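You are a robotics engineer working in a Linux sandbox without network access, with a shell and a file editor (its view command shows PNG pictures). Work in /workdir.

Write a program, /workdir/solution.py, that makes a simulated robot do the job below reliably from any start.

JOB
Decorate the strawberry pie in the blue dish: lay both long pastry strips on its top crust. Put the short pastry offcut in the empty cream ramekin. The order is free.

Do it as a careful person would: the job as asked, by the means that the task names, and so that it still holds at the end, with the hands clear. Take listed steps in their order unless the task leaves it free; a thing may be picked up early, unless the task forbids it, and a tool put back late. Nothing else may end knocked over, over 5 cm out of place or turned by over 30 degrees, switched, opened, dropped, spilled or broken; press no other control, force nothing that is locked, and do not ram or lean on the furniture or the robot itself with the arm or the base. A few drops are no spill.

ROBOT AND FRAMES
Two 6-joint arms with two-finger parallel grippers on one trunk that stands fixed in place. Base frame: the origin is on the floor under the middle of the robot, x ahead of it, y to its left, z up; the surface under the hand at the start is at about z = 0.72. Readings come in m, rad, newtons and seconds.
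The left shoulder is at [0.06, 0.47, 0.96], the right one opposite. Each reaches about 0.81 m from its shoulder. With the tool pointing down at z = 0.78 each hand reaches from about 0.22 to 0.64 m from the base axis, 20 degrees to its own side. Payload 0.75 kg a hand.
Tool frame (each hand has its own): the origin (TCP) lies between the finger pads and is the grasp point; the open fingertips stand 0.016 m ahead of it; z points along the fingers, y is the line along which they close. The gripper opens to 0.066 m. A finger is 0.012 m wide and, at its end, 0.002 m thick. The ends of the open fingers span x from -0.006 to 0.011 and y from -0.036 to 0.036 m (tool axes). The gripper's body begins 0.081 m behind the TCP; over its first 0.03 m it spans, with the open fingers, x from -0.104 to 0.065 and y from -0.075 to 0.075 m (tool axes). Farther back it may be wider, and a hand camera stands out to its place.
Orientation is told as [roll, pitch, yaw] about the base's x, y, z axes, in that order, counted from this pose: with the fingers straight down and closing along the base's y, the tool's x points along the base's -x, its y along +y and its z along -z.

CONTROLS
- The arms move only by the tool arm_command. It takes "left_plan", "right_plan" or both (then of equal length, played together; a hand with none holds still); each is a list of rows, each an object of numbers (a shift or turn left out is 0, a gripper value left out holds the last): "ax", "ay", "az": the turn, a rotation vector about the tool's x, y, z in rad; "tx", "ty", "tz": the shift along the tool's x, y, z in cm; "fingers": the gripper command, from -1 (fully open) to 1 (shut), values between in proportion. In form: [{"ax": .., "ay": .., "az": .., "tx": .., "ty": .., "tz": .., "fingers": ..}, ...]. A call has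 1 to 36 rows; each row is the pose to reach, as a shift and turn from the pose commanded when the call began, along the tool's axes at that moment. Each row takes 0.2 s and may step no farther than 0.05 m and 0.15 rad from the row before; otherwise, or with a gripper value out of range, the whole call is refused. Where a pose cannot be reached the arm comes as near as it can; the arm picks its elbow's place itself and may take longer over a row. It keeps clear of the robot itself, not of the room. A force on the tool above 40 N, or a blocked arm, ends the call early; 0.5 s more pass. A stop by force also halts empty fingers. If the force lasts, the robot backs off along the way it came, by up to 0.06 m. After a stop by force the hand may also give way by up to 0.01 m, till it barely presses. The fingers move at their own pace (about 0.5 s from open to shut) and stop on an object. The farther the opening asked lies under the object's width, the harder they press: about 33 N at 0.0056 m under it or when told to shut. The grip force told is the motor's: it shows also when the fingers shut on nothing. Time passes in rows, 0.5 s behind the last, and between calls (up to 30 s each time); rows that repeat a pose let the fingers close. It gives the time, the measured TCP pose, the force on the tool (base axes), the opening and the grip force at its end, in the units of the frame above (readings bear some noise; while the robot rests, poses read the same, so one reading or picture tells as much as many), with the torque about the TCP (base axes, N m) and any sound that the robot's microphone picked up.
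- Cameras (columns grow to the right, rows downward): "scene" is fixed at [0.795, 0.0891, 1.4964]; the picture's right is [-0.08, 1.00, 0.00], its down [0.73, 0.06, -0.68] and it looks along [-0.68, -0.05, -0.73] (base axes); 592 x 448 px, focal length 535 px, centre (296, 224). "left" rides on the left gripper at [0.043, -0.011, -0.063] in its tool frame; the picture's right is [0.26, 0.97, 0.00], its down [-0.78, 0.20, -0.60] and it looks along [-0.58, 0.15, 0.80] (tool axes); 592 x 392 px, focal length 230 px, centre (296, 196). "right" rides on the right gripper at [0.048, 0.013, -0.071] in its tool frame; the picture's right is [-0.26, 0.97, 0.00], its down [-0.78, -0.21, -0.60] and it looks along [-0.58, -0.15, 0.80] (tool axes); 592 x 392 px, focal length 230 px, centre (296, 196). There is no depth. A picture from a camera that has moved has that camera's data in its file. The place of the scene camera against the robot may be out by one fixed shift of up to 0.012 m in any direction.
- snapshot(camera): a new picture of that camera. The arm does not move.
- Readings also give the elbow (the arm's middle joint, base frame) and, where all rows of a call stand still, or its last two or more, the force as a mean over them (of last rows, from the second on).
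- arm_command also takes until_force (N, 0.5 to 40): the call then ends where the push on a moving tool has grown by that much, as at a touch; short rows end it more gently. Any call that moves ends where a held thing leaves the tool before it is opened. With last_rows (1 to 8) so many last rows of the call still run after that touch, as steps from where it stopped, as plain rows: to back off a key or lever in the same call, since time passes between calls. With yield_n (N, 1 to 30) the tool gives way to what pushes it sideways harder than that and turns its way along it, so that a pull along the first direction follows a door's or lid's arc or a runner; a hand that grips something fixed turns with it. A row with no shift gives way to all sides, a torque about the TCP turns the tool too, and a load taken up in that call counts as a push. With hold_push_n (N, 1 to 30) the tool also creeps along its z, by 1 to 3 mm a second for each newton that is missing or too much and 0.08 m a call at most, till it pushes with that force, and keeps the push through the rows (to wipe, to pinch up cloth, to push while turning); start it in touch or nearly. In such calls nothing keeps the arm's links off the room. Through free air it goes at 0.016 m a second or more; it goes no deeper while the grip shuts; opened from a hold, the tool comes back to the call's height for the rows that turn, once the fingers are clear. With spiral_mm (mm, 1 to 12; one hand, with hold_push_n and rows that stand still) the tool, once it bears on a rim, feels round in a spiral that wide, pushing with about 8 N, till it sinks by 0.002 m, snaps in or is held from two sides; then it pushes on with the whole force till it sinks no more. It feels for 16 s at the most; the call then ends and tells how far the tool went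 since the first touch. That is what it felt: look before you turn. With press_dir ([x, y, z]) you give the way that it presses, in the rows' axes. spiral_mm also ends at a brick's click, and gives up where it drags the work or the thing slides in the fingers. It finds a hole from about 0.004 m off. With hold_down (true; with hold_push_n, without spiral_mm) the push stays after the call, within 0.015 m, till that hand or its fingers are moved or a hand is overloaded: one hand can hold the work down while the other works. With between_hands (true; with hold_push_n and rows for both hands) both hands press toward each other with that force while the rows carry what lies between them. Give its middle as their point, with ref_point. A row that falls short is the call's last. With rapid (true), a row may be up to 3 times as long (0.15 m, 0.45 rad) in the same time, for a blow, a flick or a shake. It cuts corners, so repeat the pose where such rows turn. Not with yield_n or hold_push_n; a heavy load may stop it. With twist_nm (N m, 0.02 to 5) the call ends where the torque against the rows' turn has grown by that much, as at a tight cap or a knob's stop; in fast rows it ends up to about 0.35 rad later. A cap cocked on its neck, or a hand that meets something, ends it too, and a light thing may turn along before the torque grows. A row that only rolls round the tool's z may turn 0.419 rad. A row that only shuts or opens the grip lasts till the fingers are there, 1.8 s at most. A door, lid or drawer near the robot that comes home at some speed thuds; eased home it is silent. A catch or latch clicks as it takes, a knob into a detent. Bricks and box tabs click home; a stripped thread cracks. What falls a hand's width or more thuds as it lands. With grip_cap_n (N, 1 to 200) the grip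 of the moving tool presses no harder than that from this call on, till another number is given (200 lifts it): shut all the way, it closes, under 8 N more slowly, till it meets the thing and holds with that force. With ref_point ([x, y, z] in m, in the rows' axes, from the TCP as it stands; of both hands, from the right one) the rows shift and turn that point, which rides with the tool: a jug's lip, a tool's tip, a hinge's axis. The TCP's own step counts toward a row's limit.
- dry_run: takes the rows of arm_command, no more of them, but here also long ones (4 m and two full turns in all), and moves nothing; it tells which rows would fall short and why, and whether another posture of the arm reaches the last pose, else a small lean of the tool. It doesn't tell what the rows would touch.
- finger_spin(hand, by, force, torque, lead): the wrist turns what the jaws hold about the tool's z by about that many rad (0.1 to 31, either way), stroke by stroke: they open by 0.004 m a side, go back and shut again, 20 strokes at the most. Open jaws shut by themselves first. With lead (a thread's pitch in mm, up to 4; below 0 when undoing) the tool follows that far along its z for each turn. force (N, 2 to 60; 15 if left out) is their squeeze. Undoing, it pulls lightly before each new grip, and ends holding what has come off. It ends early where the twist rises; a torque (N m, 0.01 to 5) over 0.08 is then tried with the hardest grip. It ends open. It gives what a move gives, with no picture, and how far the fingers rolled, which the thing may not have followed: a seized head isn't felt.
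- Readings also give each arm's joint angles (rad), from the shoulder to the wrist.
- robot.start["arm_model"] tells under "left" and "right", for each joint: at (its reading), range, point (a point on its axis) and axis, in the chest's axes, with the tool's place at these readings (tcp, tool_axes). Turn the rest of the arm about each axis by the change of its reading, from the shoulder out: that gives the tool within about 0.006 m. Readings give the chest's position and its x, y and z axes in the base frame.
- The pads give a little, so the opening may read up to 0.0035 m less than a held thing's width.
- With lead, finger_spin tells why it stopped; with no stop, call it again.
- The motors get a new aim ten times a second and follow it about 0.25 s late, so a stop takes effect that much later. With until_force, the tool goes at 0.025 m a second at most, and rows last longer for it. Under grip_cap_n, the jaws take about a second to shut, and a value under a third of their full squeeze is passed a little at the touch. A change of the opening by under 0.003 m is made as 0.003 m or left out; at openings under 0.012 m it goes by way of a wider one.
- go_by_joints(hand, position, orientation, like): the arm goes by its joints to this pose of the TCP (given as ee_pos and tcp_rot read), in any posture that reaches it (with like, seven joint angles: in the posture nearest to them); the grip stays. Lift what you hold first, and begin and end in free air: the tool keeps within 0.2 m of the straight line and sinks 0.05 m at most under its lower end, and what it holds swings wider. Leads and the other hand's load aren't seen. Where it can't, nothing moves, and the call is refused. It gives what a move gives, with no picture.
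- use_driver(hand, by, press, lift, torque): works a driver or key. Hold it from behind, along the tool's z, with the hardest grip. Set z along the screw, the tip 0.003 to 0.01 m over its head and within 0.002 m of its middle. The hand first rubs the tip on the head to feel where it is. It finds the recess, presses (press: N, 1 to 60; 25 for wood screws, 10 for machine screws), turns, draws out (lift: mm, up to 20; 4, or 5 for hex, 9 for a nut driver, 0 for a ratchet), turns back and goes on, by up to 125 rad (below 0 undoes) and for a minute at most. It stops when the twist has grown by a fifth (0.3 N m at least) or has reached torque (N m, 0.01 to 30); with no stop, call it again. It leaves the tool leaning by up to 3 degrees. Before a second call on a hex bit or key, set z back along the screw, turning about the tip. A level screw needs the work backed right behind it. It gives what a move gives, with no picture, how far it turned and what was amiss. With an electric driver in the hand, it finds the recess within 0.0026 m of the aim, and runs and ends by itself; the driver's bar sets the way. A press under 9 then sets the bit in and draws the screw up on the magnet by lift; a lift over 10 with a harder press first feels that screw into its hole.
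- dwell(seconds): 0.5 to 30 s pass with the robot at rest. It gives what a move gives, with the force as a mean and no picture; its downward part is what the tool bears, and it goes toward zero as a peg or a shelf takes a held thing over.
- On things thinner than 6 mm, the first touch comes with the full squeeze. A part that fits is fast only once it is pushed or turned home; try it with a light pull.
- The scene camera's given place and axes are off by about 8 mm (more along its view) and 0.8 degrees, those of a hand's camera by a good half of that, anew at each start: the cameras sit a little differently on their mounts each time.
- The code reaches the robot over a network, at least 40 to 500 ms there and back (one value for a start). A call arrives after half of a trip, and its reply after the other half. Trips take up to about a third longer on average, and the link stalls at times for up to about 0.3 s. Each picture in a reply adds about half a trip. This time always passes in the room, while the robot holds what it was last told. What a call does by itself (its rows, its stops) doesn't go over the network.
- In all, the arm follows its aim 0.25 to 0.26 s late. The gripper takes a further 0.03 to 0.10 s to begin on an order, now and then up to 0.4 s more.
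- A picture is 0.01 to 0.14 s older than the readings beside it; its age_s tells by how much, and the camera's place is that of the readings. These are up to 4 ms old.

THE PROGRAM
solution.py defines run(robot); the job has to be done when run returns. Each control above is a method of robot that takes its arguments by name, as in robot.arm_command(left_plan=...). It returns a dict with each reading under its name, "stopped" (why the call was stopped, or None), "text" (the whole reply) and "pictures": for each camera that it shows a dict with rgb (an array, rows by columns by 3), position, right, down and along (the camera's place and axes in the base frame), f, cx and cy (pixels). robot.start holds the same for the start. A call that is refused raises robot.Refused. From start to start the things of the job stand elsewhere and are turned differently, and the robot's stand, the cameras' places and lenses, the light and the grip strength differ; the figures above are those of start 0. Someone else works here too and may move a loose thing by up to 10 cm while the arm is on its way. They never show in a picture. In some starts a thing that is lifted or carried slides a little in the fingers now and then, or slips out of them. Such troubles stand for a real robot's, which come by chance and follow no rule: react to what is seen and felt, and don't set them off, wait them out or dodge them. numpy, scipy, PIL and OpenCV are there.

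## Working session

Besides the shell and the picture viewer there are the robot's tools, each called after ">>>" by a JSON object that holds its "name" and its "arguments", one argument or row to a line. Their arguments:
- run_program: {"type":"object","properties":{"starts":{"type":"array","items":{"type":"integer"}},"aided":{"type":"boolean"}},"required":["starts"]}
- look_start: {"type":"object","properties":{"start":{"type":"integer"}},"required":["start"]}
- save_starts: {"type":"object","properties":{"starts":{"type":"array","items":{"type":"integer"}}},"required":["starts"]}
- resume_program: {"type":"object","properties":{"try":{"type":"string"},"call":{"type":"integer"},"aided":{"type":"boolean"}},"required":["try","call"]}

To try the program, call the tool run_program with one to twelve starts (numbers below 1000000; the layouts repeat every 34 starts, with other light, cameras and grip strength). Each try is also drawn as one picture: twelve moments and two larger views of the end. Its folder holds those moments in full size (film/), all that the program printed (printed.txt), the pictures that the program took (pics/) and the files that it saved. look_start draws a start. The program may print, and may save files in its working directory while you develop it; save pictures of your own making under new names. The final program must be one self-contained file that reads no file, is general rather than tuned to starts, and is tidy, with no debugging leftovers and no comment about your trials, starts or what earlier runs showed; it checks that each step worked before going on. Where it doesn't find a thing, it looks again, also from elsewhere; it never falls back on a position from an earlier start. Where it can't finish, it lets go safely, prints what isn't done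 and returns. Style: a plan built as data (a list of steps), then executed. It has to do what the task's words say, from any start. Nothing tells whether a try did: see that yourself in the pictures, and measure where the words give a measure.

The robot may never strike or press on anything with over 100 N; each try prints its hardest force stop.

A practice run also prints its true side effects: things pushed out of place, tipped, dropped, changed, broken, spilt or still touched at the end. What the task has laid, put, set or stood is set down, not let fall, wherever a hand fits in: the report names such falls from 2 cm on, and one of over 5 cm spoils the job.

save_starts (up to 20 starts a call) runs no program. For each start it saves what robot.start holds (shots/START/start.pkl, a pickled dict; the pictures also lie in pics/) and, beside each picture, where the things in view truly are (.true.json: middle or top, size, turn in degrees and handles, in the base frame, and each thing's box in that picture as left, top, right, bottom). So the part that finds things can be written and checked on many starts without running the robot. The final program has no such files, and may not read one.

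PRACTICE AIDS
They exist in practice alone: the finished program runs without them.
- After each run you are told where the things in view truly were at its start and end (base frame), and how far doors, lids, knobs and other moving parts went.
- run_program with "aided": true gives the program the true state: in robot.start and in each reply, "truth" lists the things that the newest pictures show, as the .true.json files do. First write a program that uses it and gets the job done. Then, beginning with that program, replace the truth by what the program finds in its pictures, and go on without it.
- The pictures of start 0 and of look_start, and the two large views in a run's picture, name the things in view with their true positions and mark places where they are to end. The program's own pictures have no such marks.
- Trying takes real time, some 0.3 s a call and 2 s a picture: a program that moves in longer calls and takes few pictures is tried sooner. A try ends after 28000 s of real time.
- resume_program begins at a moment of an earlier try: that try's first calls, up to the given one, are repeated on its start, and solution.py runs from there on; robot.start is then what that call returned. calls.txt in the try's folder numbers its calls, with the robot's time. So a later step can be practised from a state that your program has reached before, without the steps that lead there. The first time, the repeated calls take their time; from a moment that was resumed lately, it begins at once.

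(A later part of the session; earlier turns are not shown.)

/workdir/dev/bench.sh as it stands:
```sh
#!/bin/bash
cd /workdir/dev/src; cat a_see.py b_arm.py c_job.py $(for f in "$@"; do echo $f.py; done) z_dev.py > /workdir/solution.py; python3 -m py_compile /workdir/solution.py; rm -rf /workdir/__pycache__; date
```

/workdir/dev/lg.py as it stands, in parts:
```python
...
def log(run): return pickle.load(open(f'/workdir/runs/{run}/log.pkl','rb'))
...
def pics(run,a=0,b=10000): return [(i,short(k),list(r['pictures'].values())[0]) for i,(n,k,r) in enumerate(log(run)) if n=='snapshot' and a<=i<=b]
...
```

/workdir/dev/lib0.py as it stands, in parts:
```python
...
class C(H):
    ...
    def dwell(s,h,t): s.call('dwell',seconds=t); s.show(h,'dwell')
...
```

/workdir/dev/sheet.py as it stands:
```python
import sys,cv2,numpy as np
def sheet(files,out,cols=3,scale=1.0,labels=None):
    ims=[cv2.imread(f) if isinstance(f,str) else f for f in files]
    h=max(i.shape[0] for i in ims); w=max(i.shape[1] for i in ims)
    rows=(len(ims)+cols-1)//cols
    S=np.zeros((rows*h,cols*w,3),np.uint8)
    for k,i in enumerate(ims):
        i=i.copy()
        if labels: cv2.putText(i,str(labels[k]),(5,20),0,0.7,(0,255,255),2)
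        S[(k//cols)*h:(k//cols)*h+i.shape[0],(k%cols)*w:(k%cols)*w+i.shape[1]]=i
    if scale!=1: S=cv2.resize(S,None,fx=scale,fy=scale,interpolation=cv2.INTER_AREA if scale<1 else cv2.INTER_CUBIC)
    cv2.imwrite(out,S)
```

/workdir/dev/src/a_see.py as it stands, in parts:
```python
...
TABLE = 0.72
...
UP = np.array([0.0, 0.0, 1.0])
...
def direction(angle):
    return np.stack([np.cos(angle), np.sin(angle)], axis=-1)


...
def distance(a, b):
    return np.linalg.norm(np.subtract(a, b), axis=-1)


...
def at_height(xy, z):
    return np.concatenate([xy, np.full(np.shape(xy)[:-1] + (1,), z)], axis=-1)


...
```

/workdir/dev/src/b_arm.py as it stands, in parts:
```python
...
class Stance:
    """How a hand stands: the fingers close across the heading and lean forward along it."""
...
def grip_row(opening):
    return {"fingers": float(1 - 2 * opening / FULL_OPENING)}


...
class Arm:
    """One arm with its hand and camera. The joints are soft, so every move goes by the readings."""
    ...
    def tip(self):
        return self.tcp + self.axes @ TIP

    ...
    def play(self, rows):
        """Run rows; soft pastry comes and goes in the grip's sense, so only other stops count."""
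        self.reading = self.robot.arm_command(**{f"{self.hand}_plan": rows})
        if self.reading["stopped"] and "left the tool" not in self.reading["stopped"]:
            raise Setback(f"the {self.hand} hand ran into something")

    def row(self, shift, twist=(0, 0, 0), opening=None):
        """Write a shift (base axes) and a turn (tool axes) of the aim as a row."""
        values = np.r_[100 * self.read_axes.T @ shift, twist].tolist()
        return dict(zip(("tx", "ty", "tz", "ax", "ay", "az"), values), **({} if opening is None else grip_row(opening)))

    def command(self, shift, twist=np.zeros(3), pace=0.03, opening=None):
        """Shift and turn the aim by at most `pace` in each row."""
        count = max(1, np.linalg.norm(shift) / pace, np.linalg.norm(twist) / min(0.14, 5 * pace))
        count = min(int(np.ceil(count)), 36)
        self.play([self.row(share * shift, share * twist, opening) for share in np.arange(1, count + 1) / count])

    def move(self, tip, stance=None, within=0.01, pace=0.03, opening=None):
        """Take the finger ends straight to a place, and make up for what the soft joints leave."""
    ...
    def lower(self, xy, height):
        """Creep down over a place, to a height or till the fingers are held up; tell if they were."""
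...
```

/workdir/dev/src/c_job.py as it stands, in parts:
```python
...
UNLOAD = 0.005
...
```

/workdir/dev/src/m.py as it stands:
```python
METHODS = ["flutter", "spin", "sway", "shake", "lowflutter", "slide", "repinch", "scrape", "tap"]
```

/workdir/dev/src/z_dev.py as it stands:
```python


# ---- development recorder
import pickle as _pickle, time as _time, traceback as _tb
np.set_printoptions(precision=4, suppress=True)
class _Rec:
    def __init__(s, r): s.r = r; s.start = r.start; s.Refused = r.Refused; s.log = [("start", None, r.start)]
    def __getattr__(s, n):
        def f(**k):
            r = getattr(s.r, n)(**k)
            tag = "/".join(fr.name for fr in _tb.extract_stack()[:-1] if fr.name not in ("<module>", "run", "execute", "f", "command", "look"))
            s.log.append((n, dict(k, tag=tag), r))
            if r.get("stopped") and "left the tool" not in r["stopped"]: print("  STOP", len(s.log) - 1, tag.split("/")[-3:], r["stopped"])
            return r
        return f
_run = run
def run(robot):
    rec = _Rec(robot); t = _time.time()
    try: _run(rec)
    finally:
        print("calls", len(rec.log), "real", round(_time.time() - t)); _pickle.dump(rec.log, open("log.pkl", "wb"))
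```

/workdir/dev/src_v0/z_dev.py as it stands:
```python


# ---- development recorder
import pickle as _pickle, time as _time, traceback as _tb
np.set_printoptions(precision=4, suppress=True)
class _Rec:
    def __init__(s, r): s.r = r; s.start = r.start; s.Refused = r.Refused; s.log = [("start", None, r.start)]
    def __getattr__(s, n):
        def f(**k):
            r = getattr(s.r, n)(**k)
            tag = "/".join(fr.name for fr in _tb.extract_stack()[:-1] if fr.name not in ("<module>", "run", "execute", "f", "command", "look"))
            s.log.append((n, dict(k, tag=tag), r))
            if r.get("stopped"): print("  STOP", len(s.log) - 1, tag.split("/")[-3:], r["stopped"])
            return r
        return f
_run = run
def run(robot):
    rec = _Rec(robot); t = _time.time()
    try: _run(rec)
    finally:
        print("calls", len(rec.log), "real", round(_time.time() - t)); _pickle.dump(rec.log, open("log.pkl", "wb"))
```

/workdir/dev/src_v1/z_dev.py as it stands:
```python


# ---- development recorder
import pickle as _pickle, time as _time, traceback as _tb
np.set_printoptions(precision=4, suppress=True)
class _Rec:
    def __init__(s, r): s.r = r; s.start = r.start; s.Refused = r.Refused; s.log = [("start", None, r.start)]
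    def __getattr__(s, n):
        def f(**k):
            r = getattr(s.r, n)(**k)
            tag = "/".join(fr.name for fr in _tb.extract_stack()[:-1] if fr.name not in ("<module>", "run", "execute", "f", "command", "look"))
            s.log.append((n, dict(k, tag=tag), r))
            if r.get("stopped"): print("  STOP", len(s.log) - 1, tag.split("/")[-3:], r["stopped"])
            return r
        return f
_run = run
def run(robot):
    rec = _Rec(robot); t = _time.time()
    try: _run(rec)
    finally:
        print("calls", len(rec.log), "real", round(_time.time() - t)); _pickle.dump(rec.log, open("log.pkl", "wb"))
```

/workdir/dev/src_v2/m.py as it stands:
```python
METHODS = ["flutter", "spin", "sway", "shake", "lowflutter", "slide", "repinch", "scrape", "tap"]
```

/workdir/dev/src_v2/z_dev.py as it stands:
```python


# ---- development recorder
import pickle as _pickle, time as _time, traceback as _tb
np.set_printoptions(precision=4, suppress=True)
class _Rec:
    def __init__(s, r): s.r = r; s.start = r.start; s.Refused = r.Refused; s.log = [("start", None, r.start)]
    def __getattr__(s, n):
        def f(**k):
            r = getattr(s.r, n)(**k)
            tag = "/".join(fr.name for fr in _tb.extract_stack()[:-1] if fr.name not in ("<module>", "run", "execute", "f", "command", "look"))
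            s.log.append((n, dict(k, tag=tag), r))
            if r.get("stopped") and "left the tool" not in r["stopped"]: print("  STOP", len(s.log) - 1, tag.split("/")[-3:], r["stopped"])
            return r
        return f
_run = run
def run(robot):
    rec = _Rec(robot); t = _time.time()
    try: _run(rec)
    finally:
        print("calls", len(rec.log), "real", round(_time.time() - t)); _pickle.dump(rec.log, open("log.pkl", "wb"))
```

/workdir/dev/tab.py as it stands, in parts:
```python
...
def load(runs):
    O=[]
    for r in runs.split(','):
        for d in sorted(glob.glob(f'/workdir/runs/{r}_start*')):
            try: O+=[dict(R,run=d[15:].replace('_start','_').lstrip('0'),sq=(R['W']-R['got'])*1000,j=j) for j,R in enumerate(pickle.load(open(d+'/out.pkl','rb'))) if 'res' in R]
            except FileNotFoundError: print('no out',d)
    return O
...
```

View /workdir/dev/view/a.png

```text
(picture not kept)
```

```bash
cd /workdir; grep -l "lin1" runs/*/printed.txt | xargs cat; for s in 9 59; do echo == $s; python3 dev/lg.py 036_start$s calls | grep -A7 "left the tool" | cut -c1-230; done
```

```text
200 | 66>6: 1.3s 6.2 (1.0s 6.2) open 1.4s 65.5 | 26>6: 1.2s 5.0 (0.9s 5.0) open 1.2s 25.9 | 26>6: 1.2s 6.0 (0.9s 6.0) open 1.2s 26.2 | 26>11: 1.2s 11.0 (0.9s 11.0) open 1.2s 26.2
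7 | 66>6: 4.7s 11.0 (1.0s 6.5) open 1.4s 66.0 | 26>6: 1.9s 8.2 (1.0s 5.5) open 1.2s 25.7 | 26>6: 1.9s 5.3 (1.0s 5.3) open 1.2s 26.4 | 26>11: 1.7s 11.5 (1.0s 11.5) open 1.2s 26.4
3 | 66>6: 5.2s 6.5 (1.1s 6.5) open 1.3s 65.5 | 26>6: 2.0s 6.0 (1.0s 6.0) open 1.1s 25.9 | 26>6: 2.5s 5.5 (0.9s 5.5) open 1.2s 25.7 | 26>11: 1.8s 9.4 (0.9s 11.3) open 1.2s 26.2
1 | 66>6: 5.1s 6.5 (1.0s 6.5) open 1.4s 65.8 | 26>6: 2.5s 5.5 (1.0s 5.5) open 1.2s 26.4 | 26>6: 2.2s 4.8 (1.0s 4.8) open 1.2s 25.9 | 26>11: 1.7s 9.6 (1.6s 10.8) open 1.2s 25.9
lin1 | 5.0s 7.7 | 4.9s 6.7 | 5.6s 7.0 | 5.9s 5.5
st3.5 | 2.9s 5.0 | 3.0s 5.8 | 3.1s 5.0 | 3.2s 6.0
calls 82 real 114
200 | 66>6: 1.2s 5.3 (0.9s 5.3) open 1.2s 66.0 | 26>6: 1.5s 6.0 (0.8s 6.0) open 1.1s 26.0 | 26>6: 1.0s 6.0 (0.9s 6.0) open 1.1s 26.0 | 26>11: 1.1s 10.9 (1.0s 10.9) open 1.1s 26.0
7 | 66>6: 4.7s 6.0 (0.9s 6.0) open 1.4s 65.8 | 26>6: 1.8s 7.6 (0.9s 7.6) open 1.0s 25.6 | 26>6: 2.4s 5.1 (0.8s 5.1) open 1.1s 26.1 | 26>11: 1.6s 11.1 (0.9s 11.1) open 1.1s 26.1
3 | 66>6: 5.0s 6.1 (0.8s 6.1) open 1.3s 66.0 | 26>6: 2.6s 6.0 (0.8s 6.0) open 1.1s 26.0 | 26>6: 2.6s 6.0 (0.8s 6.0) open 1.1s 26.0 | 26>11: 1.6s 10.0 (1.4s 10.9) open 1.0s 26.0
1 | 66>6: 4.7s 5.8 (0.9s 5.8) open 1.3s 65.8 | 26>6: 2.4s 6.3 (0.8s 6.3) open 1.3s 26.2 | 26>6: 2.1s 4.6 (0.8s 4.6) open 1.3s 25.6 | 26>11: 1.6s 9.2 (1.4s 11.2) open 1.1s 26.2
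lin1 | 4.7s 5.8 | 4.9s 7.2 | 5.4s 6.7 | 4.8s 7.0
st3.5 | 3.1s 6.5 | 2.9s 6.0 | 2.9s 6.0 | 3.0s 6.0
calls 82 real 107
== 9
34 trial/play l 14 [ 320.4 -107.  -112.2] t 43.0 [0.4453, 0.0351, 0.7792] F [-18.2, 19.8, 0.9] 0.0123 stopped in row 5 (left hand): the held thing left the tool; the commanded pose is now the measured one
35 snap
36 move/play l 17 [317.7 -98.6 -57.7] t 47.2 [0.3837, 0.3596, 0.8327] F [14.1, -3.9, -5.2] 0.0123 
37 move/play l 1 [ 0.3  3.4 -6.8] t 48.0 [0.3844, 0.3631, 0.8368] F [1.3, -1.8, -9.0] 0.0123 
38 set_down/play l 5 [-17.    3.2  18.5] t 49.7 [0.3986, 0.3501, 0.8311] F [-11.9, 5.0, 2.3] 0.0123 
39 set_down/play l 5 [-1.7 -2.6 24.4] t 51.3 [0.4022, 0.3432, 0.8104] F [4.0, -0.3, 6.0] 0.0123 
40 lower/play l 1 [ 3.7 -2.4  7.7] t 52.1 [0.3977, 0.3436, 0.803] F [2.8, -1.0, 6.7] 0.0123 
41 lower/play l 1 [1.5 0.  3.3] t 52.9 [0.3958, 0.3444, 0.7994] F [-0.7, -0.8, 5.4] 0.0123 
== 59
48 trial/play l 13 [ 278.2 -147.7 -100.6] t 62.7 [0.4462, 0.1251, 0.7508] F [-2.7, 3.2, 5.1] 0.0129 stopped in row 5 (left hand): the held thing left the tool; the commanded pose is now the measured one
49 snap
50 move/play l 17 [ 278.6 -144.5  -82.5] t 67.2 [0.3277, 0.4102, 0.83] F [11.8, -3.0, -8.3] 0.0128 
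51 move/play l 1 [ 3.4  1.8 -9. ] t 68.2 [0.3247, 0.415, 0.8382] F [3.6, -1.9, -10.9] 0.0128 
52 set_down/play l 5 [-18.8   1.9  18.8] t 70.0 [0.3352, 0.403, 0.8273] F [-10.3, 3.0, 4.6] 0.0128 
53 set_down/play l 4 [-6.8 -1.6 20.1] t 71.5 [0.3383, 0.3965, 0.807] F [-8.9, 3.6, 5.8] 0.0128 
54 lower/play l 1 [ 0.3 -0.6  5.8] t 72.6 [0.3403, 0.3954, 0.8025] F [-3.5, 1.8, 6.9] 0.0128 
55 lower/play l 1 [ 1.8 -1.4  3.1] t 73.7 [0.34, 0.3953, 0.8003] F [2.7, -0.5, 8.0] 0.0128 
```

```bash
cd /workdir && python3 - <<'E'
import sys; sys.path.insert(0,'dev')
from lg import *
import glob
for d in sorted(glob.glob('runs/03[56]_start*')):
    L=log(d[5:]); O=[R for R in pickle.load(open(d+'/out.pkl','rb')) if 's1' in R]; j=0
    for i,(n,k,r) in enumerate(L):
        if n=='arm_command' and k['tag'].endswith('trial/play') and j<len(O):
            R=O[j]; j+=1
            a,b,c=L[i-3][2],L[i-2][2],L[i-1][2]
            cmd=(1-k['left_plan'][0]['fingers'])*33
            print(d[14:],R['name'],R['res'].ljust(4),'call',i-1,'cmd %.1f got %.1f'%(cmd,R['w1']),'dz',np.round((c['left_ee_pos'][2]-b['left_ee_pos'][2])*1000,1),'z %.1f'%((c['left_ee_pos'][2]-0.72)*1000),'Fz',b['left_wrist_force'][2],c['left_wrist_force'][2],'w0 %.1f'%(c['left_gripper_width']*1000),'gf',r['left_grasp_force'])
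E
```

```text
43 A miss call 15 cmd 9.7 got 9.5 dz 0.0 z 19.6 Fz 9.2 4.7 w0 26.0 gf 0.2
50 A ok   call 20 cmd 10.7 got 10.6 dz 0.0 z 16.3 Fz 11.4 3.8 w0 25.7 gf 0.1
50 B ok   call 50 cmd 12.4 got 12.2 dz 0.0 z 16.4 Fz 13.9 9.0 w0 26.3 gf 0.1
53 A ok   call 18 cmd 9.8 got 9.6 dz 0.1 z 15.7 Fz 10.3 6.4 w0 25.5 gf 0.0
53 B ok   call 46 cmd 13.7 got 13.7 dz 0.0 z 15.8 Fz 12.0 6.9 w0 24.8 gf 0.1
57 A ok   call 17 cmd 9.1 got 8.3 dz -0.1 z 17.4 Fz 6.9 3.8 w0 26.2 gf 0.1
57 B ok   call 49 cmd 12.1 got 12.0 dz 0.0 z 17.2 Fz 9.4 5.2 w0 26.0 gf 0.1
11 A miss call 19 cmd 9.7 got 9.3 dz 0.1 z 14.5 Fz 11.5 5.3 w0 25.8 gf 0.1
11 B ok   call 40 cmd 12.7 got 12.8 dz 0.0 z 14.6 Fz 12.5 5.7 w0 26.7 gf 0.0
2 A ok   call 17 cmd 10.8 got 10.5 dz -0.1 z 15.0 Fz 13.5 9.1 w0 26.5 gf 0.0
2 B miss call 46 cmd 13.1 got 13.3 dz -0.8 z 18.9 Fz 4.4 2.8 w0 26.5 gf 0.0
23 A ok   call 15 cmd 10.4 got 10.9 dz 0.1 z 17.5 Fz 8.6 2.8 w0 25.7 gf 0.1
23 B ok   call 44 cmd 12.4 got 11.9 dz 0.0 z 17.3 Fz 11.8 8.5 w0 26.7 gf 0.0
39 A miss call 16 cmd 9.4 got 9.6 dz 0.0 z 17.1 Fz 9.7 3.1 w0 25.9 gf 0.1
39 B ok   call 36 cmd 13.3 got 13.1 dz 0.0 z 17.3 Fz 13.4 8.5 w0 26.2 gf 0.1
48 A miss call 19 cmd 9.9 got 9.2 dz 0.0 z 16.0 Fz 13.6 6.3 w0 26.1 gf 0.0
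48 B miss call 39 cmd 11.8 got 12.5 dz 0.0 z 15.9 Fz 9.1 4.6 w0 26.7 gf 0.0
55 A miss call 16 cmd 11.0 got 11.5 dz 0.0 z 20.6 Fz 11.5 4.6 w0 26.0 gf 0.0
55 B ok   call 34 cmd 12.6 got 12.7 dz 0.0 z 20.4 Fz 9.2 4.4 w0 26.7 gf 0.1
56 A miss call 18 cmd 9.4 got 9.5 dz 0.0 z 16.2 Fz 11.8 5.1 w0 25.8 gf 0.1
56 B ok   call 39 cmd 13.4 got 13.3 dz 0.1 z 16.3 Fz 11.6 5.4 w0 26.5 gf 0.0
58 A miss call 18 cmd 10.5 got 10.3 dz 0.0 z 16.2 Fz 12.9 7.0 w0 25.9 gf 0.1
58 B ok   call 36 cmd 13.6 got 13.7 dz 0.0 z 16.0 Fz 9.8 5.2 w0 26.9 gf 0.1
59 A ok   call 17 cmd 10.9 got 10.9 dz -0.1 z 15.3 Fz 8.2 4.8 w0 25.9 gf 0.0
59 B ok   call 47 cmd 13.1 got 12.9 dz 0.0 z 15.0 Fz 14.8 10.0 w0 26.9 gf 0.0
9 A miss call 14 cmd 10.7 got 10.1 dz 0.1 z 19.9 Fz 9.1 4.9 w0 26.0 gf 0.1
9 B ok   call 33 cmd 12.8 got 12.3 dz 0.0 z 19.6 Fz 8.6 4.2 w0 26.3 gf 0.2
```

```bash
cd /workdir && cat > dev/src/w8.py <<'E'


def run(robot):
    def go(rows, **k):
        r = robot.arm_command(left_plan=rows, **k); return r["left_gripper_width"] * 1000
    sign = 1
    for b in (0.010,):
        for a in (0.066, 0.06, 0.054, 0.048, 0.042, 0.036, 0.03, 0.026, 0.02, 0.014):
            out = []
            for _ in range(3):
                go([grip_row(a)] * 2); sign = -sign
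                w1 = go([dict(grip_row(b), tz=0.3 * sign)]); w2 = robot.dwell(seconds=0.5)["left_gripper_width"] * 1000
                out.append(f"{w1:.1f}>{w2:.1f}")
            print(f"{a*1000:.0f}:", *out, end=" | ")
E
dev/bench.sh w8
```

```text
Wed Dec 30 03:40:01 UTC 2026
```

>>> {"name": "run_program", "arguments": {
  "starts": [48,50],
  "aided": true
}}

```text
start 48: the program ran to its end; ended at 100 s after 90 calls; force stops 0; side effects: none; picture: runs/037_start48/film.png
truly, at the start (base frame, m): pastry offcut middle [0.379, -0.07, 0.722]; ramekin middle [0.341, -0.19, 0.743], turned 71.0 degrees; pastry strip middle [0.349, 0.028, 0.722]; strawberry pie middle [0.372, 0.337, 0.753]; pastry strip middle [0.449, 0.035, 0.722]; pie dish middle [0.372, 0.334, 0.751], turned 0.0 degrees; baking sheet middle [0.39, 0.33, 0.729], turned 0.0 degrees
truly, at the end (base frame, m): pastry offcut middle [0.379, -0.07, 0.722]; ramekin middle [0.341, -0.19, 0.743], turned 71.0 degrees; pastry strip middle [0.349, 0.028, 0.722]; strawberry pie middle [0.372, 0.337, 0.753]; pastry strip middle [0.449, 0.035, 0.722]; pie dish middle [0.372, 0.334, 0.751], turned 0.0 degrees; baking sheet middle [0.39, 0.33, 0.729], turned 0.0 degrees
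66: 9.9>9.9 10.2>10.2 10.2>10.2 | 60: 9.6>9.6 9.9>9.9 9.2>9.2 | 54: 10.6>10.6 10.2>10.2 10.6>10.6 | 48: 10.6>10.6 10.6>10.6 10.6>10.6 | 42: 10.6>10.6 10.6>10.6 10.6>10.6 | 36: 10.6>10.6 10.6>10.6 10.6>10.6 | 30: 10.6>10.6 10.6>10.6 10.6>10.6 | 26: 10.6>10.6 10.6>10.6 10.6>10.6 | 20: 10.6>10.6 10.6>10.6 10.6>10.6 | 14: 10.6>10.6 10.6>10.6 10.6>10.6 | calls 91 real 66

start 50: the program ran to its end; ended at 123 s after 90 calls; force stops 0; side effects: none; picture: runs/037_start50/film.png
truly, at the start (base frame, m): pastry offcut middle [0.379, -0.02, 0.722]; ramekin middle [0.237, -0.075, 0.743], turned 63.0 degrees; pastry strip middle [0.349, 0.078, 0.722]; strawberry pie middle [0.372, 0.387, 0.753]; pastry strip middle [0.449, 0.085, 0.722]; pie dish middle [0.372, 0.384, 0.751], turned 0.0 degrees; baking sheet middle [0.39, 0.38, 0.729], turned 0.0 degrees
truly, at the end (base frame, m): pastry offcut middle [0.379, -0.02, 0.722]; ramekin middle [0.237, -0.075, 0.743], turned 63.0 degrees; pastry strip middle [0.349, 0.078, 0.722]; strawberry pie middle [0.372, 0.387, 0.753]; pastry strip middle [0.449, 0.085, 0.722]; pie dish middle [0.372, 0.384, 0.751], turned 0.0 degrees; baking sheet middle [0.39, 0.38, 0.729], turned 0.0 degrees
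66: 9.9>9.9 9.2>9.2 10.1>10.1 | 60: 9.7>9.7 9.7>9.7 9.5>9.5 | 54: 9.2>9.2 10.1>10.1 9.5>9.5 | 48: 9.2>9.2 10.3>10.3 10.3>10.3 | 42: 10.3>10.3 10.3>10.3 10.3>10.3 | 36: 10.3>10.3 10.3>10.3 10.3>10.3 | 30: 10.3>10.3 10.3>10.3 10.3>10.3 | 26: 10.3>10.3 10.3>10.3 10.3>10.3 | 20: 10.3>10.3 10.3>10.3 10.3>10.3 | 14: 10.3>10.3 10.3>10.3 10.3>10.3 | calls 91 real 80
```

```bash
cd /workdir && cat dev/src/w6.py | head -20; cat dev/res.sh; cat > dev/src/x4.py <<'E'


def run(robot):
    arm = Arm.__new__(Arm); arm.robot, arm.hand, arm.reading, arm.error = robot, "left", robot.start, np.eye(3)
    def st():
        r = robot.snapshot(camera="left"); T = [t for t in r["truth"] if t["name"] == "pastry strip"]
        t = min(T, key=lambda t: distance(t["centre"], arm.tip)); c = np.array(t["corners"])
        print(f"z{(arm.tip[2]-z0)*1000:.0f} top{(t['top_z']-TABLE)*1000:.1f} L{distance(c[:, None], c).max()*1000:.0f}", end=" | ")
    z0 = arm.tip[2]
    G = lambda w: grip_row(w / 1000)
    R = lambda z, w=None, a=0, s=0: arm.row(z / 1000 * UP + arm.read_axes @ [a / 1000, s / 1000, 0], opening=w and w / 1000)
    for rows in eval(VARIANT):
        arm.play(rows); st()
E
cat > dev/v.sh <<'E'
#!/bin/bash
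echo "VARIANT = '''$1'''" > /workdir/dev/src/m.py; /workdir/dev/bench.sh x4 m >/dev/null
E
chmod +x dev/v.sh; dev/v.sh "[[G(9.9)]*2, [R(6)], [R(4)], [R(4)], [R(4)], [R(5)], [R(8)], [R(15)]]"
```

```text
class Bare(Arm):
    def __init__(s, robot, hand):
        s.robot, s.hand, s.reading, s.error, s.mount, s.load = robot, hand, robot.start, np.eye(3), np.zeros(3), None
        a = s.read_axes; s.stance = Stance(np.arctan2(-a[0, 1], a[1, 1]), 0.0)
def run(robot):
    robot.start = robot.arm_command(left_plan=[dict(tx=0.0)])
    arm = min((Bare(robot, h) for h in SHOULDERS), key=lambda a: a.tip[2]); home = arm.tip
    def st():
        T = [t for t in robot.snapshot(camera=arm.hand)["truth"] if t["name"] in ("pastry strip", "pastry offcut")]
        t = max(T, key=lambda t: t["top_z"]); c = np.array(t["corners"])
        return t["top_z"] > arm.tip[2] - 0.01, f"(L{distance(c[:, None], c).max()*1000:.0f} c{t['centre'][2]*1000-720:.0f})"
    def rapid(rows): arm.reading = robot.arm_command(**{arm.hand + "_plan": rows}, rapid=True)
    def down(h): arm.command(at_height(home[:2], TABLE + h + 0.008) - arm.tip, pace=0.01); arm.lower(home[:2], TABLE + h)
    def up(): arm.move(home, pace=0.01)
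    stuck, txt = st(); out = [txt]
    for m in METHODS:
        if not stuck: break
        t0 = arm.reading["time"]
#!/bin/bash
for d in /workdir/runs/$1_start*; do grep -E "##|Error|Traceback" $d/printed.txt | sed "s/^## /${d##*start} /" ; done | sort -k2,2 -k4,5
```

>>> {"name": "resume_program", "arguments": {
  "try": "036_start48",
  "call": 19,
  "aided": true
}}

```text
start 48: the program ran to its end; ended at 27 s after 16 calls; force stops 0; side effects: strip is still touched; picture: runs/038_start48/film.png
truly, at the start (base frame, m): pastry offcut middle [0.379, -0.07, 0.722]; ramekin middle [0.341, -0.19, 0.743], turned 71.0 degrees; pastry strip middle [0.349, 0.028, 0.722]; strawberry pie middle [0.372, 0.337, 0.753]; pastry strip middle [0.449, 0.035, 0.722]; pie dish middle [0.372, 0.334, 0.751], turned 0.0 degrees; baking sheet middle [0.39, 0.33, 0.729], turned 0.0 degrees
truly, at the end (base frame, m): pastry offcut middle [0.379, -0.07, 0.722]; ramekin middle [0.341, -0.19, 0.743], turned 71.0 degrees; pastry strip middle [0.345, 0.033, 0.733]; strawberry pie middle [0.372, 0.337, 0.753]; pastry strip middle [0.449, 0.035, 0.722]; baking sheet middle [0.39, 0.33, 0.729], turned 0.0 degrees; pie dish middle [0.372, 0.334, 0.751], turned 0.0 degrees
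z-0 top6.0 L73 | z0 top6.0 L73 | z-0 top6.0 L74 | z-0 top6.0 L75 | z-0 top6.0 L76 | z0 top6.0 L76 | z8 top13.0 L75 | z21 top26.0 L62 | calls 17 real 25
```

```bash
cd /workdir && python3 - <<'E'
import sys; sys.path.insert(0,'dev')
from lg import *
P=pics('038_start48')
sheet([cv2.resize(p['rgb'][90:230,226:366,::-1],None,fx=3,fy=3,interpolation=cv2.INTER_CUBIC) for i,t,p in P],'/workdir/dev/view/a.png',4,1,[str(i) for i,t,p in P])
E
```

```text
(no output)
```

View /workdir/dev/view/a.png

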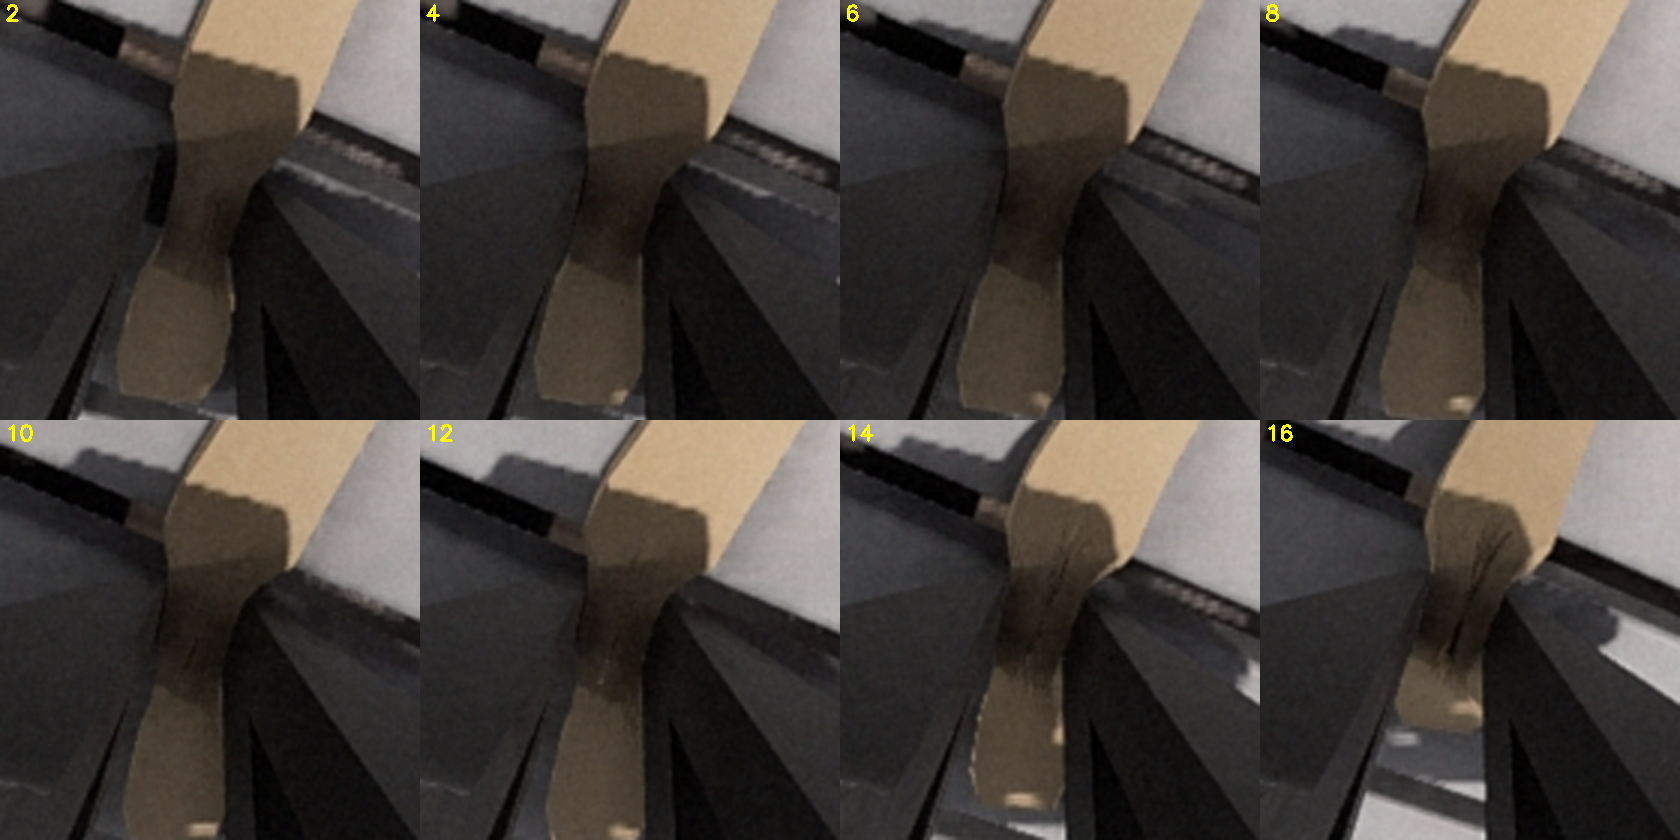

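```bash
cd /workdir && python3 - <<'E'
import sys; sys.path.insert(0,'dev')
from lg import *
for i,(n,k,r) in enumerate(log('038_start48')):
    print(i,n,r.get('time'),r.get('left_gripper_width'),r.get('left_grasp_force'),[round(p['age_s'],2) for p in r.get('pictures',{}).values() if 'age_s' in p], list(r.keys()) if i==2 else '')
print(log('038_start48')[1][2]['text'][:900])
E
cat runs/038_start48/calls.txt | tail -18 | cut -c1-150
```

```text
0 start 19.0 0.0261 0.7 [] 
1 arm_command 20.8 0.0122 0.1 [] 
2 snapshot None None None [0.04] ['stopped', 'text', 'taken', 'truth', 'pictures']
3 arm_command 21.7 0.0096 0.0 [] 
4 snapshot None None None [0.04] 
5 arm_command 22.5 0.0096 0.1 [] 
6 snapshot None None None [0.05] 
7 arm_command 23.5 0.0096 0.1 [] 
8 snapshot None None None [0.03] 
9 arm_command 24.3 0.0096 0.2 [] 
10 snapshot None None None [0.03] 
11 arm_command 25.2 0.0096 0.1 [] 
12 snapshot None None None [0.03] 
13 arm_command 26.0 0.0096 0.1 [] 
14 snapshot None None None [0.03] 
15 arm_command 26.8 0.0096 0.1 [] 
16 snapshot None None None [0.05] 
time: 20.8
left_ee_pos: [0.3486, 0.0234, 0.736]
left_tcp_rot: [0.007, -0.024, -1.483]
left_wrist_force: [-5.8, 6.7, 7.8]
left_mean force: [-5.84, 7.36, 7.57]
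left_ft_torque: [-0.15, -0.22, 0.04]
left_gripper_width: 0.0122
left_grasp_force: 0.1
left_joint angles: [0.995, 0.911, 0.0, 1.225, 0.005, 0.979, -0.492]
left_elbow: [0.2089, 0.2411, 1.0972]
right_ee_pos: [0.2741, -0.3975, 0.9845]
right_tcp_rot: [-0.028, -0.037, 0.002]
right_wrist_force: [5.4, 3.0, -0.1]
right_mean force: [5.95, 2.79, -1.5]
right_ft_torque: [0.0, -0.14, 0.0]
right_gripper_width: 0.066
right_grasp_force: 0.0
right_joint angles: [0.361, -0.426, 0.0, 2.246, -0.04, 1.299, 0.37]
right_elbow: [-0.005, -0.4949, 1.2579]
left joints allow a turn about the tool's z of: [2.443, -3.491]
chest position: [-0.0002, 0.0001, 0.9599]
chest axes: [[1.0, 0.0, 0.0001], [0.0, 1.0, 0.0], [-0.0001, 0.0, 1.0]]
18 18.2 s arm_command
19 19.0 s arm_command
20 20.8 s arm_command
21 20.9 s snapshot
22 21.7 s arm_command
23 21.7 s snapshot
24 22.5 s arm_command
25 22.6 s snapshot
26 23.5 s arm_command
27 23.5 s snapshot
28 24.3 s arm_command
29 24.4 s snapshot
30 25.2 s arm_command
31 25.2 s snapshot
32 26.0 s arm_command
33 26.0 s snapshot
34 26.8 s arm_command
35 26.9 s snapshot
```

```bash
cd /workdir && python3 - <<'E'
import sys; sys.path.insert(0,'dev')
from lg import *
import glob
def extra(L,i):
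    n,k,r=L[i]; p=L[i-1][2]
    if 'time' not in p: return None
    rows=k.get('left_plan') or k.get('right_plan')
    return r['time']-p['time']-0.2*len(rows)-0.5
out={}
for d in sorted(glob.glob('runs/03[56]_start*')):
    L=log(d[5:]); O=[R for R in pickle.load(open(d+'/out.pkl','rb')) if 's1' in R]; j=0
    lat=np.median([e for e in (extra(L,i) for i,(n,k,r) in enumerate(L) if n=='arm_command' and k['tag'].endswith('lower/play')) if e is not None])
    for i,(n,k,r) in enumerate(L):
        if n=='arm_command' and k['tag'].endswith('trial/play') and j<len(O):
            R=O[j]; j+=1
            if not r['stopped']: out.setdefault((R['name'],R['res']),[]).append('%.1f'%(extra(L,i)-lat))
for k,v in out.items(): print(k,*sorted(v))
E
```

```text
('A', 'miss') 0.1 0.3 0.4 0.4 0.4 0.6 4.7 4.8
('A', 'ok') 0.1 0.2 0.2 0.2 4.7 4.8
('B', 'ok') -0.0 -0.0 0.2 0.2 0.2 0.3 0.3 1.0 1.2
('B', 'miss') 0.3 0.4
```

```bash
cd /workdir && python3 - <<'E'
import sys; sys.path.insert(0,'dev')
from lg import *
for run in ('037_start48','037_start50'):
    L=log(run); s=''
    for i in range(1,len(L),3):
        t=[L[j][2]['time'] for j in range(i-1,i+3)]
        s+='%.1f/%.1f/%.1f '%tuple(np.diff(t))+('| ' if i%9==7 else '')
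    print(s)
import glob,collections
H=collections.defaultdict(list)
for d in sorted(glob.glob('runs/0[23]*_start*')):
    try: L=log(d[5:])
    except Exception: continue
    base=[L[i][2]['time']-L[i-1][2]['time']-0.7 for i,(n,k,r) in enumerate(L) if n=='arm_command' and k['tag'].endswith('lower/play') and 'time' in L[i-1][2]]
    if not base: continue
    lat=np.median(base)
    for i,(n,k,r) in enumerate(L):
        if n!='arm_command' or 'time' not in L[i-1][2] or L[i-1][0]!='arm_command': continue
        h='left' if 'left_plan' in k else 'right'; rows=k[h+'_plan']
        if all(set(x)=={'fingers'} for x in rows) and len(rows)==2 and rows[0]==rows[1]:
            w=(1-rows[0]['fingers'])*33; w0=L[i-1][2][h+'_gripper_width']*1000
            if w<w0-5: H[int(w//2*2)].append((r['time']-L[i-1][2]['time']-0.9-lat, r[h+'_gripper_width']*1000-w))
for k in sorted(H): print(k,' '.join('%.1f'%a+('(%+.1f)'%b if abs(b)>1 else '') for a,b in sorted(H[k])))
E
```

```text
1.0/1.2/1.1 1.3/0.8/1.1 1.3/1.3/1.0 | 1.2/0.8/1.0 1.4/1.3/1.0 1.4/1.2/1.1 | 1.3/0.8/1.2 1.2/1.2/1.1 1.1/0.8/1.0 | 1.2/1.3/1.0 1.6/0.7/1.1 1.1/1.3/1.1 | 1.1/0.8/1.0 1.2/0.8/1.0 1.2/1.3/1.0 | 1.2/0.7/1.1 1.1/1.3/1.0 1.2/1.3/1.0 | 1.2/1.2/1.1 1.2/1.2/1.1 1.1/0.8/1.0 | 1.2/1.3/1.0 1.6/1.3/1.0 1.2/1.2/1.1 | 1.1/0.8/1.1 1.3/1.3/1.0 1.2/1.3/1.0 | 1.0/0.7/1.1 0.9/1.3/1.0 1.0/1.3/1.0 | 
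1.0/1.4/1.2 2.3/1.4/1.2 1.9/1.4/1.2 | 2.3/1.4/1.2 1.9/1.4/1.2 2.3/0.9/1.2 | 1.5/1.3/1.2 2.2/1.4/1.1 1.5/1.4/1.2 | 1.3/0.9/1.2 2.1/0.9/1.2 1.3/1.4/1.1 | 1.3/0.9/1.2 1.7/0.9/1.2 1.3/1.3/1.2 | 1.7/1.4/1.2 2.1/1.4/1.2 1.3/0.9/1.2 | 1.7/0.9/1.2 1.5/1.3/1.2 1.7/1.4/1.2 | 1.3/0.9/1.2 1.7/1.4/1.2 1.3/0.9/1.1 | 2.0/1.3/1.2 2.2/1.3/1.2 2.1/1.4/1.2 | 1.1/1.4/1.2 1.1/1.4/1.2 1.5/1.4/1.1 | 
2 0.2 0.3(-1.9) 4.8
4 -0.0 0.2 0.2 0.2 0.4(-1.2) 0.4(-1.1) 0.4(-1.3) 0.5 0.6 0.6 0.6(-1.6) 0.6 0.6 0.7 1.0 1.1 1.1 1.2 1.2 1.9 2.0 4.7
6 0.2 0.2 0.2 0.2 0.4 0.5 0.5 0.6 0.6 0.7(+1.0) 1.0 4.8
8 0.0 0.1 0.1 0.2 0.2 0.2 0.2 0.2 0.2 0.4(-1.2) 0.4 0.6 0.6 0.6 0.6 0.7 4.7
10 -0.0 0.0 0.0 0.1(+2.3) 0.2 0.2(+1.0) 0.2 0.2(+1.0) 0.2 0.2 0.2 0.2 0.2 0.2 0.2 0.2 0.2 0.3 0.4 0.4 0.5 0.5 0.5(+3.0) 0.6 0.6 0.7 0.7 0.9(+4.8) 0.9 0.9 1.1(+2.5) 2.8 3.6 4.7 4.8 4.8
12 0.0(-2.4) 0.0 0.1 0.1 0.1 0.2 0.2 0.2 0.2 0.2 0.2 0.2 0.2 0.2 0.2 0.3 0.4 0.4 0.4 0.5(-1.4) 0.6 0.8 0.8 0.9 0.9 1.0 1.0(+1.2) 4.7 4.8 4.8 4.9
14 -0.0 0.0(+1.3) 0.1 0.2 0.4(-1.5)
16 0.7
18 0.9
```

```bash
cd /workdir && cat > dev/src/w9.py <<'E'


def run(robot):
    G = lambda w: grip_row(w / 1000)
    def go(rows, **k):
        r = robot.arm_command(left_plan=rows, **k); return r["time"], r["left_gripper_width"] * 1000
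    def dark():
        im = np.asarray(robot.snapshot(camera="left")["pictures"]["left"]["rgb"], float).mean(axis=2)
        return im[150:260, 220:380]
    refs = {}
    for w in (19, 16, 13, 10, 7, 4):
        go([G(30)]); go([G(w)]); robot.dwell(seconds=2); refs[w] = dark()
    W = np.array(list(refs)); n = np.array([(refs[w] < 60).sum() for w in W])
    est = lambda: np.polyval(np.polyfit(n, W, 2), (dark() < 60).sum())
    print("ref", n)
    for name, rows in PATTERNS.items():
        out = []
        for _ in range(REPS):
            t0, _ = go([G(26)]); t1, w = go(eval(rows))
            out.append(f"{t1-t0:.1f}s {w:.1f} [" + " ".join(f"{est():.0f}" for _ in range(4)) + "]")
        print(name, *out, sep=" | ")
E
cat > dev/src/m.py <<'E'
REPS = 8
PATTERNS = dict(one="[G(10)]", two="[G(10)]*2", mov="[dict(G(10), tz=0.05)]")
E
sed -i 's/go(eval(rows))/go(eval(rows, dict(G=G)))/' dev/src/w9.py; dev/bench.sh w9 m
```

```text
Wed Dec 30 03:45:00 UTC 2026
```

>>> {"name": "run_program", "arguments": {
  "starts": [48],
  "aided": true
}}

```text
start 48: the program ran to its end; ended at 83 s after 168 calls; force stops 0; side effects: none; picture: runs/039_start48/film.png
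truly, at the start (base frame, m): pastry offcut middle [0.379, -0.07, 0.722]; ramekin middle [0.341, -0.19, 0.743], turned 71.0 degrees; pastry strip middle [0.349, 0.028, 0.722]; strawberry pie middle [0.372, 0.337, 0.753]; pastry strip middle [0.449, 0.035, 0.722]; pie dish middle [0.372, 0.334, 0.751], turned 0.0 degrees; baking sheet middle [0.39, 0.33, 0.729], turned 0.0 degrees
truly, at the end (base frame, m): pastry offcut middle [0.379, -0.07, 0.722]; ramekin middle [0.341, -0.19, 0.743], turned 71.0 degrees; pastry strip middle [0.349, 0.028, 0.722]; strawberry pie middle [0.372, 0.337, 0.753]; pastry strip middle [0.449, 0.035, 0.722]; pie dish middle [0.372, 0.334, 0.751], turned 0.0 degrees; baking sheet middle [0.39, 0.33, 0.729], turned 0.0 degrees
ref [ 9749 10510 11322 12023 12923 13388]
one | 1.0s 9.9 [11 10 10 10] | 0.9s 9.9 [10 10 10 11] | 1.0s 9.9 [10 10 11 10] | 0.9s 9.9 [10 10 11 10] | 1.0s 9.9 [11 10 11 11] | 0.8s 9.9 [10 10 11 10] | 1.0s 9.9 [11 10 10 11] | 0.9s 9.9 [11 11 10 10]
two | 1.2s 9.9 [10 10 10 10] | 1.1s 9.9 [11 11 10 10] | 1.2s 9.9 [10 10 10 10] | 1.2s 9.9 [10 10 11 10] | 1.1s 9.9 [10 10 10 10] | 1.2s 9.9 [10 11 11 10] | 1.1s 9.9 [10 10 10 10] | 1.2s 9.9 [11 11 10 10]
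mov | 1.0s 9.9 [11 10 11 11] | 0.7s 9.9 [10 10 11 11] | 1.0s 9.9 [11 11 10 10] | 1.0s 9.9 [10 10 10 10] | 0.9s 9.9 [10 10 10 10] | 1.0s 9.6 [10 10 10 10] | 0.9s 10.6 [11 11 11 11] | 1.0s 10.6 [11 11 11 11]
calls 169 real 83
```

```bash
cd /workdir && cat > dev/src/w10.py <<'E'


def run(robot):
    arm = Arm.__new__(Arm); arm.robot, arm.hand, arm.reading, arm.error = robot, "left", robot.start, np.eye(3)
    a = arm.read_axes; arm.stance = Stance(np.arctan2(-a[0, 1], a[1, 1]), 0.03)
    G = lambda w: grip_row(w / 1000)
    def go(rows):
        t = arm.reading["time"]; arm.play(rows); return f"{arm.reading['time']-t:.1f}s {arm.opening*1000:.1f} f{arm.reading['left_grasp_force']}"
    home = arm.tip
    def stand(dx, dy, h):
        go([G(26)]); arm.command(0.03 * UP); arm.move(home + [dx, dy, 0.015], within=0.004)
        arm.lower(home[:2] + [dx, dy], TABLE + h)
        if h < 0: arm.command(UNLOAD * UP)
    stand(0.05, 0, -0.012); out = []
    for _ in range(8): out.append(go([G(10)]) + " " + go([{}])[5:]); go([G(26)])
    print("table", *out, sep=" | ")
    stand(0, 0, -0.012); out = []
    for w in (10, 10, 9, 9, 8, 8, 7, 7): out.append(go([G(w)]) + " " + go([{}])[5:]); go([G(26)])
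    print("pastry", *out, sep=" | ")
E
dev/bench.sh w10
```

```text
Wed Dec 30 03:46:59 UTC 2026
```

>>> {"name": "resume_program", "arguments": {
  "try": "036_start48",
  "call": 19,
  "aided": true
}}

```text
start 48: the program ran to its end; ended at 85 s after 74 calls; force stops 0; side effects: strip is still touched; picture: runs/040_start48/film.png
truly, at the start (base frame, m): pastry offcut middle [0.379, -0.07, 0.722]; ramekin middle [0.341, -0.19, 0.743], turned 71.0 degrees; pastry strip middle [0.349, 0.028, 0.722]; strawberry pie middle [0.372, 0.337, 0.753]; pastry strip middle [0.449, 0.035, 0.722]; pie dish middle [0.372, 0.334, 0.751], turned 0.0 degrees; baking sheet middle [0.39, 0.33, 0.729], turned 0.0 degrees
truly, at the end (base frame, m): pastry offcut middle [0.379, -0.07, 0.722]; ramekin middle [0.341, -0.19, 0.743], turned 71.0 degrees; pastry strip middle [0.356, 0.028, 0.722]; strawberry pie middle [0.372, 0.337, 0.753]; pastry strip middle [0.449, 0.035, 0.722]; baking sheet middle [0.39, 0.33, 0.729], turned 0.0 degrees; pie dish middle [0.372, 0.334, 0.751], turned 0.0 degrees
table | 0.9s 9.6 f0.3 9.6 f0.1 | 1.0s 10.2 f0.2 10.2 f0.1 | 1.0s 9.9 f0.1 9.9 f0.1 | 1.0s 10.6 f0.1 10.6 f0.1 | 0.9s 9.9 f0.1 9.9 f0.0 | 1.0s 10.2 f0.1 10.2 f0.1 | 1.0s 10.6 f0.0 10.6 f0.1 | 0.9s 9.6 f0.1 9.6 f0.1
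pastry | 2.3s 9.9 f0.3 9.9 f0.1 | 1.3s 10.2 f0.0 10.2 f0.0 | 1.0s 8.3 f0.1 8.3 f0.0 | 1.0s 8.3 f0.0 8.3 f0.1 | 1.2s 7.9 f0.0 7.9 f0.0 | 1.0s 7.6 f0.2 7.6 f0.0 | 1.3s 6.6 f0.1 6.6 f0.0 | 1.4s 6.3 f0.1 6.3 f0.2
calls 75 real 133
```

```bash
cd /workdir && cat > dev/src/w11.py <<'E'


def run(robot):
    arm = Arm.__new__(Arm); arm.robot, arm.hand, arm.reading, arm.error = robot, "left", robot.start, np.eye(3)
    a = arm.read_axes; arm.stance = Stance(np.arctan2(-a[0, 1], a[1, 1]), 0.03)
    G = lambda w, **k: dict(grip_row(w / 1000), **k)
    def go(rows, **k):
        t = arm.reading["time"]; arm.reading = robot.arm_command(left_plan=rows, **k); return f"{arm.reading['time']-t:.1f}s {arm.opening*1000:.1f}"
    def gap():
        p = robot.snapshot(camera="left")["pictures"]["left"]; return np.asarray(p["rgb"], np.float32).mean(axis=2)[340:390]
    def shift(a, b):
        out = []
        for lo, hi in ((60, 270), (330, 560)):
            ga, gb = (np.diff(cv2.GaussianBlur(x, (0, 0), 1), axis=1) for x in (a, b))
            s = [np.abs(ga[:, lo:hi] - gb[:, lo + d:hi + d]).mean() for d in range(-25, 26)]; out.append(np.argmin(s) - 25)
        return out
    home = arm.tip; ahead = direction(arm.stance.heading)
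    for i, (d, rows) in enumerate(TESTS):
        if i:
            go([G(26)]); arm.command(0.03 * UP); xy = home[:2] + d / 1000 * ahead; arm.move(at_height(xy, home[2] + 0.015), within=0.004)
            arm.lower(xy, TABLE - 0.012); arm.command(UNLOAD * UP)
        txt = eval(rows, dict(G=G, go=go)); F = [gap() for _ in range(FRAMES)]; end = go([{}])
        print(d, rows, txt, "film", *[round(100 * np.abs(f - F[-1]).mean() / F[-1].mean()) for f in F[:-1]], "end", end)
E
cat > dev/src/m.py <<'E'
FRAMES = 14
TESTS = [(0, "go([G(10, tz=0.01)])"), (18, "go([G(10, tz=0.01)])"), (36, "go([G(10, tz=0.01)])"), (-18, "go([G(10, tz=0.01)])")]
E
dev/bench.sh w11 m
```

```text
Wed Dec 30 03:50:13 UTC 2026
```

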